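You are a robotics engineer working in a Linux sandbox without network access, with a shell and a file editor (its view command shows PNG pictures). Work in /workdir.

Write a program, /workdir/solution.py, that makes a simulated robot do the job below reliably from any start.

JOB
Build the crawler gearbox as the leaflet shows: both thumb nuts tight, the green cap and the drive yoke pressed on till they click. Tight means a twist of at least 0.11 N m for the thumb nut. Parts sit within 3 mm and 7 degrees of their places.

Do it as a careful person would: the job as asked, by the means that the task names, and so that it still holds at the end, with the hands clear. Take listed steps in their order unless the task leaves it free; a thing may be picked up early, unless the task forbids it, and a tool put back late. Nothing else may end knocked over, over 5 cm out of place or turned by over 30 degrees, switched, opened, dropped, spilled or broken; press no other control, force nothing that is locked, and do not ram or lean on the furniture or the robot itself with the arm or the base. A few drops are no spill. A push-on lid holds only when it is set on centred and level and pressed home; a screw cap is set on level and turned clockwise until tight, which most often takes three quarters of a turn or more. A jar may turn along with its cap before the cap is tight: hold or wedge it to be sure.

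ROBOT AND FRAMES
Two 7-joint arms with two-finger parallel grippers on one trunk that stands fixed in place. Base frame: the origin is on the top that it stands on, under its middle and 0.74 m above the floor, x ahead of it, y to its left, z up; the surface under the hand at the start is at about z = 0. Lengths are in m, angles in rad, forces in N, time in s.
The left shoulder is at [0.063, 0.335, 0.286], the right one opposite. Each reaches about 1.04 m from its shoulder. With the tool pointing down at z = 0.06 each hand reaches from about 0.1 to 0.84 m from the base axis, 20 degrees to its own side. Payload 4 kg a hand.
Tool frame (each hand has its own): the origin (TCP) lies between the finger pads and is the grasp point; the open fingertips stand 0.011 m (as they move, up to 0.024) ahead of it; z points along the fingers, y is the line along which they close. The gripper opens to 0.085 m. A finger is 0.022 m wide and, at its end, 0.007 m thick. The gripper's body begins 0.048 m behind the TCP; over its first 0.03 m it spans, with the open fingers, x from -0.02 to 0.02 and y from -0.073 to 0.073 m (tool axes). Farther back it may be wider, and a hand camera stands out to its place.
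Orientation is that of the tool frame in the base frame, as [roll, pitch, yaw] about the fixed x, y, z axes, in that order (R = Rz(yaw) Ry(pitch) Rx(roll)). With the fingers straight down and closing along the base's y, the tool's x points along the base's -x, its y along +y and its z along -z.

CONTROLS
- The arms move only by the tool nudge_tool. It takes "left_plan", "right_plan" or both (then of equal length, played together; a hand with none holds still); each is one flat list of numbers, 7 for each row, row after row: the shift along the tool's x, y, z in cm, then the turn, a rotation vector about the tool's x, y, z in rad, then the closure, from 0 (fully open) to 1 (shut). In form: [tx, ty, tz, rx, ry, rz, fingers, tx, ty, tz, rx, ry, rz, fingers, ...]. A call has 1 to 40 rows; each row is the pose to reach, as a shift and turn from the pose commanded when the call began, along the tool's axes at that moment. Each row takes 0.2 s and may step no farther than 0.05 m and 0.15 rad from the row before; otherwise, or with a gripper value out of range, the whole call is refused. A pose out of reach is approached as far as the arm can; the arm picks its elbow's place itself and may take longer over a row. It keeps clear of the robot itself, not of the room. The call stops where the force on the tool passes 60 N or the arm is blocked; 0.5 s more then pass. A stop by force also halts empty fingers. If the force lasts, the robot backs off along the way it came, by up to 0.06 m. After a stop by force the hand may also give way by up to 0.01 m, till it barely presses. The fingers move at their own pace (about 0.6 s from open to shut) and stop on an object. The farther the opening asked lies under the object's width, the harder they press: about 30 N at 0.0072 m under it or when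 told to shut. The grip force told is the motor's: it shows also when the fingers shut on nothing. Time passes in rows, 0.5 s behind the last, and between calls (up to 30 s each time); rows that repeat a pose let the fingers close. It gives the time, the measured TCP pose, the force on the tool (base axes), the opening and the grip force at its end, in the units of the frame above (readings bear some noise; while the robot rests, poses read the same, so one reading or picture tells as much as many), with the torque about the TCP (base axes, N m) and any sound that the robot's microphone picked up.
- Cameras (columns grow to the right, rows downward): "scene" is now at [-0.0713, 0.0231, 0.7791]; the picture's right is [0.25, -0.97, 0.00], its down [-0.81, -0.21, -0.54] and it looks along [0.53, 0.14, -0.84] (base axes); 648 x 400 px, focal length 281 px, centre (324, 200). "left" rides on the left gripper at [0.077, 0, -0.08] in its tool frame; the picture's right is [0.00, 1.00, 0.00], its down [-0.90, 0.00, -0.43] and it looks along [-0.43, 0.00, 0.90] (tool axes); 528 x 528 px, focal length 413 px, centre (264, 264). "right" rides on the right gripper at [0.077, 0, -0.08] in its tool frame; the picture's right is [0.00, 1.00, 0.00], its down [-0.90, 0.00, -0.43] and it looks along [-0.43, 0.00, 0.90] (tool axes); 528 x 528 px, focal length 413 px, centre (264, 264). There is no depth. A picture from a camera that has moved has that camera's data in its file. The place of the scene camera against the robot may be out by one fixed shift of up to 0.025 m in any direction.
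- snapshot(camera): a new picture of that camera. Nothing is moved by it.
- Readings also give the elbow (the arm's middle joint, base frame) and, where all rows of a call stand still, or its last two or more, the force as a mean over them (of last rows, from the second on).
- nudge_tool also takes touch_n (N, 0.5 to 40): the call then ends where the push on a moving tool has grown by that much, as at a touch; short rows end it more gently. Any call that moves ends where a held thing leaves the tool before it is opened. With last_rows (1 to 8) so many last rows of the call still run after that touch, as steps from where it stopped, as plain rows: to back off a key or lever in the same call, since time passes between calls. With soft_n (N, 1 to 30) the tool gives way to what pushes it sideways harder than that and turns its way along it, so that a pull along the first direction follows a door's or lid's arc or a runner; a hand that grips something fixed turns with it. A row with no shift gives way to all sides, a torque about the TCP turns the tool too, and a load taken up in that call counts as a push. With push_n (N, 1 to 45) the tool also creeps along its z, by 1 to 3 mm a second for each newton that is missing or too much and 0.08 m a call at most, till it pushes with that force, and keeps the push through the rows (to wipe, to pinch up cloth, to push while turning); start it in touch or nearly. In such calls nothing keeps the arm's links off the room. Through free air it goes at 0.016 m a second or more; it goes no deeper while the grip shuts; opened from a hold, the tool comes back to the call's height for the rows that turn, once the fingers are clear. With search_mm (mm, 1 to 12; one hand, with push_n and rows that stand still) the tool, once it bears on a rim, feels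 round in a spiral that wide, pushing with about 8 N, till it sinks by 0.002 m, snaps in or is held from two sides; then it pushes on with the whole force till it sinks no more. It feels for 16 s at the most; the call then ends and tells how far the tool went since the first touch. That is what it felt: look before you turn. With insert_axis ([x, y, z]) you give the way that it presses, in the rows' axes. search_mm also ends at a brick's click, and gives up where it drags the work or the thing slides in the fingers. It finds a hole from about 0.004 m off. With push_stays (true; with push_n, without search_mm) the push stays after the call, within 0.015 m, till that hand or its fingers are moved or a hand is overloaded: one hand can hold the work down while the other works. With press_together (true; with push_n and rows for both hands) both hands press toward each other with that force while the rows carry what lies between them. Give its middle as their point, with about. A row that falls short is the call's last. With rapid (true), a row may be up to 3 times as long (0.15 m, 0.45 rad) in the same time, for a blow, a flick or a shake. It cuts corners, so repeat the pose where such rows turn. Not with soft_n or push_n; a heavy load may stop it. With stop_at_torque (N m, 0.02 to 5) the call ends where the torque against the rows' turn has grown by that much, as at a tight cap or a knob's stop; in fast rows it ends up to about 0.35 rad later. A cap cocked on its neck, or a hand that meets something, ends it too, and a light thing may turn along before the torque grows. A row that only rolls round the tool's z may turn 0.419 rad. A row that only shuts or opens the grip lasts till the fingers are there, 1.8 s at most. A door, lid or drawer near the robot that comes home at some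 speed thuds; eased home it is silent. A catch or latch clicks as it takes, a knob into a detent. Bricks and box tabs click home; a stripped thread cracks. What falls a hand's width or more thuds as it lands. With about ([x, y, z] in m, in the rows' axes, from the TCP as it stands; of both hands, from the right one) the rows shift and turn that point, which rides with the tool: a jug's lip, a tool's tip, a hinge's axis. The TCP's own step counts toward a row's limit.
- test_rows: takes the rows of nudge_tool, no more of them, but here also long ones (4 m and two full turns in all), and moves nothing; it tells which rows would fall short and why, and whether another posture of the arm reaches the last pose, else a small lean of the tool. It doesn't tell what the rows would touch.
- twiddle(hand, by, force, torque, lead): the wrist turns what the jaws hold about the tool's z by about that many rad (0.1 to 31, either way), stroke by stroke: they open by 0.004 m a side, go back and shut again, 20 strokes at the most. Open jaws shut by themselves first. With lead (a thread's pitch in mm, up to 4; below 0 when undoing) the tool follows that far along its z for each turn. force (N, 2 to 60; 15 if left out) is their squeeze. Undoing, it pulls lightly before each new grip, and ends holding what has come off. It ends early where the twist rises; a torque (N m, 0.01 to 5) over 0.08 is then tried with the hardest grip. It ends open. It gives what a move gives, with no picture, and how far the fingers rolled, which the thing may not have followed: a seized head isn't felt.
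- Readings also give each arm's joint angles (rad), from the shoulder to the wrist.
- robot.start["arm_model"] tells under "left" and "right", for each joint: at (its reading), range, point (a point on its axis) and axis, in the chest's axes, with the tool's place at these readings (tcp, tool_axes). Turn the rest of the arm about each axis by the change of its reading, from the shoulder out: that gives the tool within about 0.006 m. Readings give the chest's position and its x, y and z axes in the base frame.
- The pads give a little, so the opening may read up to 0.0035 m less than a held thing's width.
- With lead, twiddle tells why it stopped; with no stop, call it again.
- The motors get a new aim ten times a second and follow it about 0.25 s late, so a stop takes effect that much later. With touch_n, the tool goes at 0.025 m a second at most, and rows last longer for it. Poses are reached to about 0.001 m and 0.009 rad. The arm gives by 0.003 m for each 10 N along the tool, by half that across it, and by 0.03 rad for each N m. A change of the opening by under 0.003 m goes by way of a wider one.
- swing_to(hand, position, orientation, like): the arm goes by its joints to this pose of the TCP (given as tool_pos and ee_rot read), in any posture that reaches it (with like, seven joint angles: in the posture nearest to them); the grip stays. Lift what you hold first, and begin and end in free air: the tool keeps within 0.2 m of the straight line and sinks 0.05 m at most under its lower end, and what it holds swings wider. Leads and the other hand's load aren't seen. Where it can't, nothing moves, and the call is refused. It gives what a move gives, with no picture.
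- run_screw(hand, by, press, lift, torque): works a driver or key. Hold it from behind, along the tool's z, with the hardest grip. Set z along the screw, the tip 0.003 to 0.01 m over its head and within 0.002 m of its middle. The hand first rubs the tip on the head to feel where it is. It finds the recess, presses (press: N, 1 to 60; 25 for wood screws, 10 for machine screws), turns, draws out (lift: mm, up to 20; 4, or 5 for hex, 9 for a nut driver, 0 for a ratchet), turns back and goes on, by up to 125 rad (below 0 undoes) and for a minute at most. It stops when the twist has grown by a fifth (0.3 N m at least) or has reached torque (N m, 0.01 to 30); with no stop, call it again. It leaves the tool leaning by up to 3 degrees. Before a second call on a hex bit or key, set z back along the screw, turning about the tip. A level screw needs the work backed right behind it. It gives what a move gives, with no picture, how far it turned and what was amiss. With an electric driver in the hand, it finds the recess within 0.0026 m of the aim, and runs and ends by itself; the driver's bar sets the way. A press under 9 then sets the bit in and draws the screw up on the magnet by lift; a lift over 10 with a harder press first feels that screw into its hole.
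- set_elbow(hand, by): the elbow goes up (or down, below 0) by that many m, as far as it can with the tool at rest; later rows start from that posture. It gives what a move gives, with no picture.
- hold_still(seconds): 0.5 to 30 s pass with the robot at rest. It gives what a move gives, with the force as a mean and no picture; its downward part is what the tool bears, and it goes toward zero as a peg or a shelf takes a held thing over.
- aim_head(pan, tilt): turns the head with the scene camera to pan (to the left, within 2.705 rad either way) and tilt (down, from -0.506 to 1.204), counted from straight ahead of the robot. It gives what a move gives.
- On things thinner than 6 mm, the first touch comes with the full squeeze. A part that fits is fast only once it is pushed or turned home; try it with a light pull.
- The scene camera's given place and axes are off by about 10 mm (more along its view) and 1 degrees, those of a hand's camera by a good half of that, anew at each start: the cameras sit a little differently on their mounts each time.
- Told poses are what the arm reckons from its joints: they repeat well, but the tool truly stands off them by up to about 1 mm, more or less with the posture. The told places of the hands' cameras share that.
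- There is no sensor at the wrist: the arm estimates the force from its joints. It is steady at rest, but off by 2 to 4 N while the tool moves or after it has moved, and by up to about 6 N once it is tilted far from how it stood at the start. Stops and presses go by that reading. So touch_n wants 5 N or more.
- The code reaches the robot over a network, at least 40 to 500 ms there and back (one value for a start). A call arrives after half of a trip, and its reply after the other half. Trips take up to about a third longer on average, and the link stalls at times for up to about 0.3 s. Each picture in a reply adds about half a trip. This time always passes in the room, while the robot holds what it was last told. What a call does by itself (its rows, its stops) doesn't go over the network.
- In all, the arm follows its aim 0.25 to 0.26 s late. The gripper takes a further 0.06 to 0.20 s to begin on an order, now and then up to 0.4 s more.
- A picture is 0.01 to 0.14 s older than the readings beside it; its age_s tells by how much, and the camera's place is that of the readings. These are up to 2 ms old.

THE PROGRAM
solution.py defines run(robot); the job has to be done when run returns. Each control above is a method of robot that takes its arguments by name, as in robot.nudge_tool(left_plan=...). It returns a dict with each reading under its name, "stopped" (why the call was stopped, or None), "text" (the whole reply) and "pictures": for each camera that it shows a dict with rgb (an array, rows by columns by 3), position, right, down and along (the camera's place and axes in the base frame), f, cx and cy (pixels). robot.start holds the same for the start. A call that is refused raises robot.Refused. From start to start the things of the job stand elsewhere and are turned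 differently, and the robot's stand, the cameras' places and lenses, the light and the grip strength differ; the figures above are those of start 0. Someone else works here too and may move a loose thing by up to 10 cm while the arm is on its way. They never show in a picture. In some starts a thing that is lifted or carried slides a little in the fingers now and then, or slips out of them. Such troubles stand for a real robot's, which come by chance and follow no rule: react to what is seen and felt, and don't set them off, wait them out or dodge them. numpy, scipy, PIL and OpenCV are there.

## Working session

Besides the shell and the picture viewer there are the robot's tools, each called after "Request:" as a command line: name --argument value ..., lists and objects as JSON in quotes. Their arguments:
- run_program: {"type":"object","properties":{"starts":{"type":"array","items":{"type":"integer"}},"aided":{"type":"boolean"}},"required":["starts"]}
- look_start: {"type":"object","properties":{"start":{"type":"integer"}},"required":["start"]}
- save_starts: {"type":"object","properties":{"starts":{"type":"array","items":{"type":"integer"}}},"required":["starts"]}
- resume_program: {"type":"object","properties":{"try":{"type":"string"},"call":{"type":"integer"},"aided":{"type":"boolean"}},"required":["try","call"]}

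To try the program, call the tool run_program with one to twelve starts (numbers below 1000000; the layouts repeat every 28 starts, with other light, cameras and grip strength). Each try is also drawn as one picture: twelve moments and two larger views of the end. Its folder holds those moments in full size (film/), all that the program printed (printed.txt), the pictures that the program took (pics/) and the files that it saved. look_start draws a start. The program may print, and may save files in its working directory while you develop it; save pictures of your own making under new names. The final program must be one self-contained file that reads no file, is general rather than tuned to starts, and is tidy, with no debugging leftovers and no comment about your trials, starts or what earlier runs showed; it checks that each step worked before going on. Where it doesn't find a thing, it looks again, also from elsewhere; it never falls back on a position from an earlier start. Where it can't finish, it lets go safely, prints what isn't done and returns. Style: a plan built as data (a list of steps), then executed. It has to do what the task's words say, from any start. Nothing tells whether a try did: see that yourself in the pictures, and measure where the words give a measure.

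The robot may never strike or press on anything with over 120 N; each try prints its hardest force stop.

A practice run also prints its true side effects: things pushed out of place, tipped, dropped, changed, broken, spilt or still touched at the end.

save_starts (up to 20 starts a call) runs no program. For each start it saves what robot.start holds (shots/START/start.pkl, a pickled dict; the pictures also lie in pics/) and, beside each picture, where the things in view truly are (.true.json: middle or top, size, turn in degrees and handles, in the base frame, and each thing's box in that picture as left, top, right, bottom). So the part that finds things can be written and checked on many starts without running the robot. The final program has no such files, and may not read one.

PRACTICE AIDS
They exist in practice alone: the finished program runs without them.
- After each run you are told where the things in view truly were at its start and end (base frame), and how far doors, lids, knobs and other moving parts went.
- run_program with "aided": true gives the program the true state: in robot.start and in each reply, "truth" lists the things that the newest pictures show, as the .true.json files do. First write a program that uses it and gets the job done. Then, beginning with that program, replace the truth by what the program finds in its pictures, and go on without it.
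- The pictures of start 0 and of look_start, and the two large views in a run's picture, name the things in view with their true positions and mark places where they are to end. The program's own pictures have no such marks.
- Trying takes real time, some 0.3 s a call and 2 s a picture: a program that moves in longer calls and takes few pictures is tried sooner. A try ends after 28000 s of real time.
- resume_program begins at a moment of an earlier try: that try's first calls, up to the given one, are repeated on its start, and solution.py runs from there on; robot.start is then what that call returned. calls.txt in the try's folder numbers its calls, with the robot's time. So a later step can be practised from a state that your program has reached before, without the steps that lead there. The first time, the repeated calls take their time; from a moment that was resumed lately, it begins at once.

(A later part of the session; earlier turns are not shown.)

Request:
run_program --starts '[0,1,3,7,9,13]'

```text
start 0: the program ran to its end; ended at 1554 s after 728 calls; force stops 0; side effects: none; picture: runs/023_start0/film.png
truly, at the start (base frame, m): ball bearing middle [0.065, 0.235, 0.004], turned 177.0 degrees; ball bearing middle [0.158, 0.016, 0.004], turned 118.0 degrees; ball bearing middle [0.451, 0.368, 0.004], turned -44.0 degrees; ball bearing middle [0.351, 0.321, 0.004], turned 58.0 degrees; ball bearing middle [0.147, 0.118, 0.004], turned 103.0 degrees; ball bearing middle [0.097, 0.169, 0.004], turned 50.0 degrees; long shaft middle [0.422, 0.029, 0.039], turned -91.0 degrees; short shaft middle [0.422, -0.016, 0.029], turned -91.0 degrees; output shaft middle [0.423, 0.074, 0.034], turned -91.0 degrees; small gear middle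 [0.151, -0.043, 0.008], turned -12.0 degrees; idler gear middle [0.142, -0.196, 0.008], turned -34.0 degrees; large gear middle [0.243, 0.188, 0.008], turned -24.0 degrees; spur gear middle [0.378, -0.191, 0.006], turned -86.0 degrees; bearing bridge middle [0.356, 0.012, 0.016], turned -90.0 degrees; spacer middle [0.388, -0.286, 0.012], turned 9.0 degrees; spacer middle [0.472, -0.302, 0.012], turned -131.0 degrees
truly, at the end (base frame, m): ball bearing middle [0.277, -0.03, 0.02], turned -64.0 degrees; ball bearing middle [0.179, -0.013, 0.004], turned -137.0 degrees; ball bearing middle [0.451, 0.368, 0.004], turned -44.0 degrees; ball bearing middle [0.351, 0.321, 0.004], turned 58.0 degrees; ball bearing middle [0.277, 0.045, 0.02], turned 103.0 degrees; ball bearing middle [0.277, 0.015, 0.02], turned 81.0 degrees; short shaft middle [0.328, 0.006, 0.004], turned -2.0 degrees; small gear middle [0.151, -0.043, 0.008], turned -12.0 degrees; idler gear middle [0.142, -0.196, 0.008], turned -34.0 degrees; large gear middle [0.243, 0.188, 0.008], turned -24.0 degrees; spur gear middle [0.378, -0.191, 0.006], turned -86.0 degrees; bearing bridge middle [0.357, 0.012, 0.016], turned -89.0 degrees; spacer middle [0.388, -0.286, 0.012], turned 9.0 degrees; spacer middle [0.472, -0.302, 0.012], turned -131.0 degrees; thumb nut middle [0.293, 0.303, 0.009], turned 49.0 degrees; thumb nut middle [0.393, 0.249, 0.009], turned -141.0 degrees

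start 1: the program ran to its end; ended at 2009 s after 922 calls; force stops 0; side effects: none; picture: runs/023_start1/film.png
truly, at the start (base frame, m): ball bearing middle [0.102, 0.069, 0.004], turned -18.0 degrees; ball bearing middle [0.444, 0.304, 0.004], turned 80.0 degrees; ball bearing middle [0.305, 0.321, 0.004], turned -2.0 degrees; ball bearing middle [0.177, 0.24, 0.004], turned 127.0 degrees; ball bearing middle [0.112, 0.135, 0.004], turned 148.0 degrees; ball bearing middle [0.186, 0.145, 0.004], turned -47.0 degrees; long shaft middle [0.432, 0.185, 0.039], turned -90.0 degrees; short shaft middle [0.432, 0.14, 0.029], turned -90.0 degrees; output shaft middle [0.432, 0.23, 0.034], turned -90.0 degrees; small gear middle [0.36, 0.268, 0.008], turned 147.0 degrees; idler gear middle [0.136, -0.209, 0.008], turned -70.0 degrees; large gear middle [0.097, -0.001, 0.008], turned 119.0 degrees; spur gear middle [0.379, -0.065, 0.006], turned 45.0 degrees; bearing bridge middle [0.371, 0.093, 0.016], turned -90.0 degrees; spacer middle [0.458, 0.061, 0.012], turned -129.0 degrees; spacer middle [0.374, 0.345, 0.012], turned -121.0 degrees
truly, at the end (base frame, m): ball bearing middle [0.102, 0.069, 0.004], turned -18.0 degrees; ball bearing middle [0.444, 0.304, 0.004], turned 80.0 degrees; ball bearing middle [0.305, 0.321, 0.004], turned -2.0 degrees; ball bearing middle [0.277, 0.115, 0.02], turned 97.0 degrees; ball bearing middle [0.277, 0.07, 0.02], turned 173.0 degrees; ball bearing middle [0.277, 0.145, 0.02], turned -46.0 degrees; long shaft middle [0.432, 0.185, 0.039], turned -90.0 degrees; short shaft middle [0.432, 0.14, 0.029], turned -90.0 degrees; output shaft middle [0.432, 0.23, 0.034], turned -90.0 degrees; small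 gear middle [0.36, 0.268, 0.008], turned 147.0 degrees; idler gear middle [0.136, -0.209, 0.008], turned -70.0 degrees; large gear middle [0.097, -0.001, 0.008], turned 119.0 degrees; spur gear middle [0.379, -0.065, 0.006], turned 45.0 degrees; bearing bridge middle [0.371, 0.093, 0.016], turned -90.0 degrees; spacer middle [0.458, 0.061, 0.012], turned -129.0 degrees; spacer middle [0.374, 0.345, 0.012], turned -121.0 degrees

start 3: the program ran to its end; ended at 1588 s after 712 calls; force stops 3, the hardest at 63 N; side effects: none; picture: runs/023_start3/film.png
truly, at the start (base frame, m): ball bearing middle [0.053, 0.178, 0.004], turned -64.0 degrees; ball bearing middle [0.175, 0.28, 0.004], turned 0.0 degrees; ball bearing middle [-0.004, 0.085, 0.004], turned 22.0 degrees; ball bearing middle [0.382, -0.019, 0.004], turned 75.0 degrees; ball bearing middle [0.201, 0.196, 0.004], turned -139.0 degrees; ball bearing middle [0.131, 0.019, 0.004], turned 5.0 degrees; long shaft middle [0.38, 0.136, 0.039], turned -99.0 degrees; short shaft middle [0.373, 0.091, 0.029], turned -99.0 degrees; output shaft middle [0.386, 0.18, 0.034], turned -99.0 degrees; small gear middle [0.151, -0.052, 0.008], turned 93.0 degrees; idler gear middle [0.383, -0.249, 0.008], turned 26.0 degrees; large gear middle [0.246, -0.184, 0.008], turned 20.0 degrees; spur gear middle [0.058, -0.083, 0.006], turned -8.0 degrees; bearing bridge middle [0.316, -0.05, 0.016], turned -91.0 degrees; spacer middle [0.41, -0.094, 0.012], turned 91.0 degrees; spacer middle [0.412, -0.188, 0.012], turned 165.0 degrees
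truly, at the end (base frame, m): ball bearing middle [0.053, 0.178, 0.004], turned -64.0 degrees; ball bearing middle [0.175, 0.28, 0.004], turned 0.0 degrees; ball bearing middle [-0.004, 0.085, 0.004], turned 22.0 degrees; ball bearing middle [0.227, 0.015, 0.02], turned 75.0 degrees; ball bearing middle [0.227, -0.03, 0.02], turned -137.0 degrees; ball bearing middle [0.227, 0.045, 0.02], turned -53.0 degrees; long shaft middle [0.38, 0.136, 0.039], turned -106.0 degrees; short shaft middle [0.373, 0.091, 0.029], turned -99.0 degrees; small gear middle [0.151, -0.052, 0.008], turned 93.0 degrees; idler gear middle [0.383, -0.249, 0.008], turned 26.0 degrees; large gear middle [0.246, -0.184, 0.008], turned 20.0 degrees; spur gear middle [0.058, -0.083, 0.006], turned -8.0 degrees; bearing bridge middle [0.316, -0.05, 0.016], turned -91.0 degrees; spacer middle [0.41, -0.094, 0.012], turned 91.0 degrees; spacer middle [0.412, -0.188, 0.012], turned 165.0 degrees; thumb nut middle [0.28, 0.266, 0.009], turned 18.0 degrees

start 7: the program ran to its end; ended at 3604 s after 1483 calls; force stops 0; side effects: none; picture: runs/023_start7/film.png
truly, at the start (base frame, m): ball bearing middle [0.205, 0.17, 0.004], turned 87.0 degrees; ball bearing middle [0.115, 0.07, 0.004], turned 52.0 degrees; ball bearing middle [0.121, -0.014, 0.004], turned -168.0 degrees; ball bearing middle [0.32, 0.117, 0.004], turned -56.0 degrees; ball bearing middle [0.186, 0.279, 0.004], turned 21.0 degrees; ball bearing middle [0.439, -0.056, 0.004], turned -159.0 degrees; long shaft middle [0.384, 0.033, 0.039], turned -93.0 degrees; short shaft middle [0.382, -0.012, 0.029], turned -93.0 degrees; output shaft middle [0.387, 0.078, 0.034], turned -93.0 degrees; small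 gear middle [0.166, -0.226, 0.008], turned 40.0 degrees; idler gear middle [0.379, -0.081, 0.008], turned -89.0 degrees; large gear middle [0.123, -0.1, 0.008], turned 159.0 degrees; spur gear middle [0.271, -0.243, 0.006], turned 171.0 degrees; bearing bridge middle [0.316, -0.082, 0.016], turned -93.0 degrees; spacer middle [0.426, 0.157, 0.012], turned -26.0 degrees; spacer middle [0.036, -0.123, 0.012], turned -63.0 degrees
truly, at the end (base frame, m): ball bearing middle [0.205, 0.17, 0.004], turned 87.0 degrees; ball bearing middle [0.227, -0.035, 0.02], turned 51.0 degrees; ball bearing middle [0.227, -0.005, 0.02], turned 150.0 degrees; ball bearing middle [0.227, -0.08, 0.02], turned -56.0 degrees; ball bearing middle [0.186, 0.279, 0.004], turned 21.0 degrees; ball bearing middle [0.439, -0.056, 0.004], turned -159.0 degrees; long shaft middle [0.227, -0.005, 0.041], turned -96.0 degrees; short shaft middle [0.233, -0.019, 0.027], turned -21.0 degrees; output shaft middle [0.386, 0.078, 0.034], turned -93.0 degrees; small gear middle [0.166, -0.226, 0.008], turned 40.0 degrees; idler gear middle [0.379, -0.081, 0.008], turned -89.0 degrees; large gear middle [0.123, -0.1, 0.008], turned 159.0 degrees; spur gear middle [0.271, -0.243, 0.006], turned 171.0 degrees; bearing bridge middle [0.316, -0.082, 0.016], turned -93.0 degrees; spacer middle [0.426, 0.157, 0.012], turned -26.0 degrees; spacer middle [0.036, -0.123, 0.012], turned -63.0 degrees
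t')
                              ^^^^^^^^^^^^^^^^^^^^^^^^^^^^^^^^^^^^
RuntimeError: dev time limit

start 9: the program ran to its end; ended at 1507 s after 856 calls; force stops 0; side effects: gb bearing5 on the floor; picture: runs/023_start9/film.png
truly, at the start (base frame, m): ball bearing middle [0.209, -0.19, 0.004], turned 34.0 degrees; ball bearing middle [0.134, 0.029, 0.004], turned 50.0 degrees; ball bearing middle [0.414, -0.173, 0.004], turned -92.0 degrees; ball bearing middle [0.361, 0.182, 0.004], turned 29.0 degrees; ball bearing middle [0.436, 0.104, 0.004], turned 6.0 degrees; ball bearing middle [0.129, 0.142, 0.004], turned 63.0 degrees; long shaft middle [0.375, 0.035, 0.039], turned -92.0 degrees; short shaft middle [0.373, -0.01, 0.029], turned -92.0 degrees; output shaft middle [0.377, 0.08, 0.034], turned -92.0 degrees; small gear middle [0.147, -0.189, 0.008], turned 158.0 degrees; idler gear middle [0.422, -0.086, 0.008], turned -54.0 degrees; large gear middle [0.282, -0.233, 0.008], turned -143.0 degrees; spur gear middle [0.193, -0.33, 0.006], turned -74.0 degrees; bearing bridge middle [0.307, -0.042, 0.016], turned -92.0 degrees; spacer middle [0.494, -0.242, 0.012], turned 75.0 degrees; spacer middle [0.34, -0.165, 0.012], turned -86.0 degrees
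truly, at the end (base frame, m): ball bearing middle [0.227, -0.005, 0.02], turned 96.0 degrees; ball bearing middle [0.361, 0.182, 0.004], turned 29.0 degrees; ball bearing middle [0.436, 0.104, 0.004], turned 6.0 degrees; long shaft middle [0.226, -0.005, 0.041], turned -74.0 degrees; short shaft middle [0.227, -0.035, 0.031], turned -93.0 degrees; output shaft middle [0.226, -0.08, 0.036], turned -77.0 degrees; small gear middle [0.226, -0.005, 0.031], turned -2.0 degrees; idler gear middle [0.226, -0.035, 0.031], turned -99.0 degrees; large gear middle [0.226, -0.08, 0.031], turned -142.0 degrees; spur gear middle [0.193, -0.33, 0.006], turned -74.0 degrees; bearing bridge middle [0.307, -0.042, 0.016], turned -92.0 degrees; spacer middle [0.227, -0.125, 0.028], turned 74.0 degrees; spacer middle [0.227, 0.04, 0.028], turned -139.0 degrees; thumb nut middle [0.241, 0.281, 0.009], turned 106.0 degrees; thumb nut middle [0.063, 0.202, 0.009], turned 122.0 degrees; retaining cap middle [0.087, -0.085, 0.008], turned -30.0 degrees

start 13: the program ran to its end; ended at 3601 s after 1840 calls; force stops 0; side effects: none; picture: runs/023_start13/film.png
truly, at the start (base frame, m): ball bearing middle [0.268, 0.184, 0.004], turned -161.0 degrees; ball bearing middle [0.334, 0.155, 0.004], turned -26.0 degrees; ball bearing middle [0.147, 0.084, 0.004], turned 14.0 degrees; ball bearing middle [0.192, 0.208, 0.004], turned -155.0 degrees; ball bearing middle [0.27, 0.266, 0.004], turned 152.0 degrees; ball bearing middle [0.043, 0.25, 0.004], turned 37.0 degrees; long shaft middle [0.391, 0.018, 0.039], turned -103.0 degrees; short shaft middle [0.381, -0.026, 0.029], turned -103.0 degrees; output shaft middle [0.401, 0.062, 0.034], turned -103.0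 degrees; small gear middle [0.299, -0.247, 0.008], turned 32.0 degrees; idler gear middle [0.275, -0.189, 0.008], turned -174.0 degrees; large gear middle [0.175, -0.237, 0.008], turned 20.0 degrees; spur gear middle [0.428, -0.299, 0.006], turned 81.0 degrees; bearing bridge middle [0.31, -0.047, 0.016], turned -90.0 degrees; spacer middle [0.28, 0.143, 0.012], turned 177.0 degrees; spacer middle [0.334, -0.173, 0.012], turned 161.0 degrees
truly, at the end (base frame, m): ball bearing middle [0.227, -0.08, 0.02], turned -161.0 degrees; ball bearing middle [0.227, -0.035, 0.02], turned -26.0 degrees; ball bearing middle [0.227, -0.005, 0.02], turned 14.0 degrees; ball bearing middle [0.192, 0.208, 0.004], turned -155.0 degrees; ball bearing middle [0.27, 0.266, 0.004], turned 152.0 degrees; ball bearing middle [0.043, 0.25, 0.004], turned 37.0 degrees; long shaft middle [0.396, -0.136, 0.033], turned -143.0 degrees; short shaft middle [0.381, -0.026, 0.029], turned -103.0 degrees; output shaft middle [0.401, 0.062, 0.034], turned -103.0 degrees; small gear middle [0.299, -0.247, 0.008], turned 32.0 degrees; idler gear middle [0.275, -0.189, 0.008], turned -174.0 degrees; large gear middle [0.175, -0.237, 0.008], turned 20.0 degrees; spur gear middle [0.428, -0.299, 0.006], turned 81.0 degrees; bearing bridge middle [0.31, -0.047, 0.016], turned -90.0 degrees; spacer middle [0.28, 0.143, 0.012], turned 177.0 degrees; spacer middle [0.334, -0.173, 0.012], turned 161.0 degrees
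t')
                              ^^^^^^^^^^^^^^^^^^^^^^^^^^^^^^^^^^^^
RuntimeError: dev time limit
```

```bash
cd /workdir; W=1700 python3 sm.py 023_start{0,1,3,7,9,13}
```

```text
== 023_start0 
  0: !bearing is not seen clearly; seek v28; ex v33 [174 84 3] t0.00 y0.00 a0; DROP bearing [277 45 28]; !right hand did not get there: held thing left tool (test); chk v38 -1.2/0.14/0.00; seek v38; 
  1: S; 
  2: A R h-1.05 l0.25 t0.00 s12 #311; put [169 196 27] h-1.05 l0.25; DROP bearing [278 -29 88]; !right hand did not get there: held thing left tool (test); 
  3: DROP long shaft [423 29 25]; !right hand did not get there: held thing left tool (test); 
  4: DROP short shaft [306 8 87]; !right hand did not get there: held thing left tool (test); seek v83; ex v88 [328 6 4] t1.57 y1.54 a1; !there is no room to take short shaft; seek v88; ex v93 [328 6 4] t1.57 y-1.60 a1; !there is no room to take short shaft; seek v93; ex v98 [328 6 4] t1.57 y-1.60 a1; !there is no room to take short shaft; seek v98; ex v103 [328 6 4] t1.57 y1.52 a1; !there is no room to take short shaft; seek v103; ex v108 [328 6 4] t1.57 y-1.60 a1; !there is no room to take short shaft; seek v108; ex v113 [329 6 4] t1.57 y-1.60 a1; !there is no room to take short shaft; seek v113; ex v118 [328 6 4] t1.57 y1.54 a1; !there is no room to take short shaft; seek v118; ex v123 [328 6 4] t1.57 y1.54 a1; !there is no room to take short shaft; seek v123; ex v128 [328 6 4] t1.57 y-1.60 a1; !there is no room to take short shaft; seek v128; ex v133 [328 6 4] t1.57 y1.54 a1; !there is no room to take short shaft; seek v133; ex v138 [329 6 4] t1.57 y1.52 a1; !there is no room to take short shaft; FAILED short shaft;
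== 023_start1 
  -: survey 21 {'drive yoke': [[273, -176], [284, -478]]}; 
  1: A R h0.26 l0.25 t0.00 s12 #148; put [184 225 27] h-0.26 l0.25; 
  2: DROP bearing [277 70 28]; !right hand did not get there: held thing left tool (test); 
  3: A L h2.36 l0.45 t0.00 s12 #237; !out of left hand's reach; A R h2.62 l0.45 t0.00 s12 #243; !long shaft is not seen clearly; seek v47; ex v51[531 177 12]-; ex v52[547 100 12]-; ex v53[605 209 12]-; ex v54[585 243 12]-; ex v58[-35 48 12]-; ex v58[-41 294 12]-; ex v65[306 -239 12]-; ex v68[322 -240 12]-; seek v76; ex v82[408 135 12]-; ex v87 [533 190 4] t1.57 y-1.57 a1; A R h-1.83 l0.65 t-1.57 s6 #447; !fingers touched something beside long shaft; seek v87; ex v91[532 176 12]-; ex v93[595 370 12]-; ex v95[552 98 12]-; ex v98[401 180 12]-; ex v101[335 158 12]-; !there is no free way for right hand; seek v102; ex v106[533 178 12]-; ex v109[427 287 12]-; ex v111[597 371 12]-; ex v113[550 100 12]-; ex v116[401 179 12]-; ex v119[336 159 12]-; !there is no free way for right hand; seek v120; ex v125[523 181 12]-; ex v128[522 160 12]-; ex v131[522 140 12]-; ex v134[596 368 12]-; ex v136[549 100 12]-; ex v139[398 177 12]-; ex v142[336 162 12]-; !there is no free way for right hand; seek v143; ex v148[523 181 12]-; ex v151[522 156 12]-; ex v154 [556 101 26] t2.37 y-3.11 a1; !there is no room to take long shaft; seek v154; !out of right hand's reach; seek v156; !out of right hand's reach; seek v158; !right hand did not get there: out of reach; seek v160; !right hand did not get there: out of reach; seek v162; ex v167[521 110 12]-; ex v170 [536 102 33] t0.00 y-0.80 a0; loc v172 0.25/0.31; !fingers did not close on long shaft; FAILED long shaft;
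== 023_start3 
  0: DROP bearing [130 18 88]; !right hand did not get there: held thing left tool (test); seek v29; ex v35 [128 22 3] t0.00 y-0.08 a0; 
  3: DROP long shaft [353 119 88]; !right hand did not get there: held thing left tool (test); seek v56; ex v64[420 137 12]-; !left hand did not get there: stopped in row 24 (left hand): ; seek v68; ex v76[418 137 12]-; !left hand did not get there: stopped in row 24 (left hand): ; seek v80; ex v88[420 137 12]-; ex v96[546 -189 12]-; ex v96[562 -189 12]-; ex v99[298 -543 12]-; ex v101[156 -558 12]-; seek v109; !left hand did not get there: stopped in row 24 (left hand): ; seek v126; !left hand did not get there: out of reach; !there is no free way for left hand; !there is no free way for left hand; !there is no free way for left hand; !there is no free way for left hand; !there is no free way for left hand; !there is no free way for left hand; !there is no free way for left hand; FAILED long shaft; !there is no free way for left hand; !there is no free way for left hand; !there is no free way for left hand; !there is no free way for left hand; !there is no free way for left hand; !there is no free way for left hand; !there is no free way for left hand; !there is no free way for left hand; !there is no free way for left hand; !there is no free way for left hand; !there is no free way for left hand; !there is no free way for left hand;
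== 023_start7 
  0: <thud>; DROP bearing [188 -8 93]; !right hand did not get there: held thing left tool (test); seek v29; ex v34 [172 -8 3] t0.00 y-0.40 a0; !fingers touched something beside bearing; seek v36; ex v41 [172 -8 3] t0.00 y0.25 a0; S; chk v48 2.5/0.91/0.64; 
  3: S; 
  4: DROP short shaft [226 -35 30]; !right hand did not get there: held thing left tool (test); chk v72 -0.5/0.43/0.16; seek v72; ex v77[225 -28 12]-; ex v80[231 -5 12]-; ex v85[298 -292 12]-; !there is no free way for right hand; chk v87 -0.5/0.35/0.16; seek v87; ex v92[225 -27 12]-; ex v95[231 -5 12]-; ex v106[-23 53 12]-; seek v114; ex v119[226 -28 12]-; ex v122[231 -5 12]-; ex v129[-27 52 12]-; ex v136[235 -385 12]-; ex v139[277 -385 12]-; ex v142[306 -385 12]-; ex v145[330 -386 12]-; ex v145[-16 -299 12]-; !no short shaft is in sight; seek v153; ex v158[225 -27 12]-; ex v161[231 -6 12]-; ex v166[295 -297 12]-; ex v171[-26 53 12]-; ex v178[269 -385 12]-; ex v181[301 -385 12]-; ex v184[320 -385 12]-; ex v187[337 -386 12]-; !no short shaft is in sight; seek v195; ex v200[226 -28 12]-; ex v203[231 -6 12]-; ex v214[-22 54 12]-; !no short shaft is in sight; seek v222; ex v227[226 -27 12]-; ex v230[231 -5 12]-; ex v237[-26 53 12]-; ex v237[18 275 12]-; ex v244[323 -384 12]-; ex v247[339 -386 12]-; !no short shaft is in sight; seek v255; ex v260[225 -27 12]-; ex v263[231 -6 12]-; ex v267[-52 -118 12]-; !there is no free way for right hand; seek v275; ex v280[226 -27 12]-; ex v283[232 -5 12]-; ex v290[-25 54 12]-; ex v291[35 269 12]-; ex v298[297 -384 12]-; ex v301[327 -384 12]-; !no short shaft is in sight;  if r.get('clock',0)>3600: raise RuntimeError('dev time limit'); RuntimeError: dev time limit;
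== 023_start9 
  2: DROP bearing [204 -31 93]; <thud, >; !right hand did not get there: held thing left tool (test); seek v41; 
  3: DROP long shaft [374 34 26]; !right hand did not get there: held thing left tool (test); 
  5: DROP output shaft [375 79 26]; !right hand did not get there: held thing left tool (test); slide v82 1.00; 
  6: DROP small gear [144 -186 88]; !left hand did not get there: held thing left tool (test); seek v87; ex v92 [109 -192 7] t0.00 y0.02 a0; A L h-0.24 l0.25 t0.00 s12 #515; put [153 -194 28] h-0.24 l0.25; 
  7: <thud>; DROP idler gear [402 -80 94]; !left hand did not get there: held thing left tool (test); seek v103; ex v109 [420 -88 7] t0.00 y0.45 a0; 
  9: DROP spacer [337 -164 88]; !left hand did not get there: held thing left tool (test); seek v124; ex v130 [337 -164 12] t0.00 y0.32 a0; 
  10: A R h-2.09 l0.25 t0.00 s12 #789; put [381 -193 28] h-2.09 l0.25; END call 851;
== 023_start13 
  2: S; 
  3: DROP long shaft [227 -4 88]; !right hand did not get there: held thing left tool (test); chk v50 0.5/0.17/0.02; seek v50; ex v55 [151 -16 4] t1.57 y-1.91 a1; A L h-1.91 l0.45 t-1.57 s12 #272; !left hand did not get there: stopped in row 16 (left hand): ; put [379 -115 63] h-0.89 l-1.12; seek v55; ex v61[396 -105 12]-; ex v65[371 -149 12]-; ex v67[510 -147 12]-; ex v70[321 -368 12]-; ex v74[422 -148 12]-; ex v85[407 -122 12]-; seek v93; ex v101[466 -156 12]-; ex v105[-30 -49 12]-; ex v112[405 -125 12]-; ex v115[345 -398 12]-; ex v118[206 -384 12]-; ex v121[241 -385 12]-; ex v124[309 -386 12]-; !no long shaft is in sight; seek v132; ex v137[450 -161 12]-; ex v151[404 -126 12]-; ex v154[226 -385 12]-; ex v157[319 -386 12]-; !no long shaft is in sight; seek v165; ex v170[469 -169 12]-; ex v176[455 -154 12]-; ex v187[407 -121 12]-; !no long shaft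 is in sight; seek v195; ex v203[462 -156 12]-; ex v207[568 -166 12]-; !left hand did not get there: stopped in row 12 (left hand): ; seek v215; ex v223[456 -155 12]-; ex v234[404 -124 12]-; ex v237[345 -401 12]-; !no long shaft is in sight; seek v245; ex v250[453 -162 12]-; ex v257[567 -166 12]-; !left hand did not get there: stopped in row 12 (left hand): ; seek v265; ex v273[458 -155 12]-; ex v284[405 -124 12]-; ex v286[95 -542 12]-; ex v289[234 -385 12]-; !no long shaft is in sight; seek v297; ex v302[457 -164 12]-; ex v305[474 -171 12]-; ex v319[406 -123 12]-; ex v322[344 -395 12]-; ex v322[-25 52 12]-; !no long shaft is in sight; seek v330; ex v338[466 -156 12]-; ex v342[567 -169 12]-; !left hand did not get there: stopped in row 12 (left hand): ; seek v350; ex v358[457 -154 12]-; ex v369[406 -122 12]-; !no long sh
```

```bash
cd /workdir && ls && wc -l src/*
```

```text
ba.py
ba2.py
ba3.py
base0.py
base1.py
build.sh
col.py
crop.py
dev_tail.py
dims.py
dims2.py
exv.py
find1.py
lg.sh
lib0.py
montage.py
old
ortho.py
pics
pk.py
pk_state.py
pool.py
runs
shots
sm.py
solution.py
src
start0
sub.py
t10.py
t11.py
t12.py
t13.py
t14.py
t15.py
t16.py
t17.py
t18.py
t2.py
t3.py
t4.py
t5.py
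t6.py
t7.py
t8.py
t9.py
t_feat.py
t_find.py
t_map.py
vhead.py
  109 src/00_head.py
  198 src/10_parts.py
  170 src/20_vision.py
  150 src/25_find.py
  128 src/27_strays.py
   99 src/30_table.py
  245 src/40_hand.py
  140 src/45_bench.py
  414 src/50_job.py
    8 src/90_run.py
 1661 total
```

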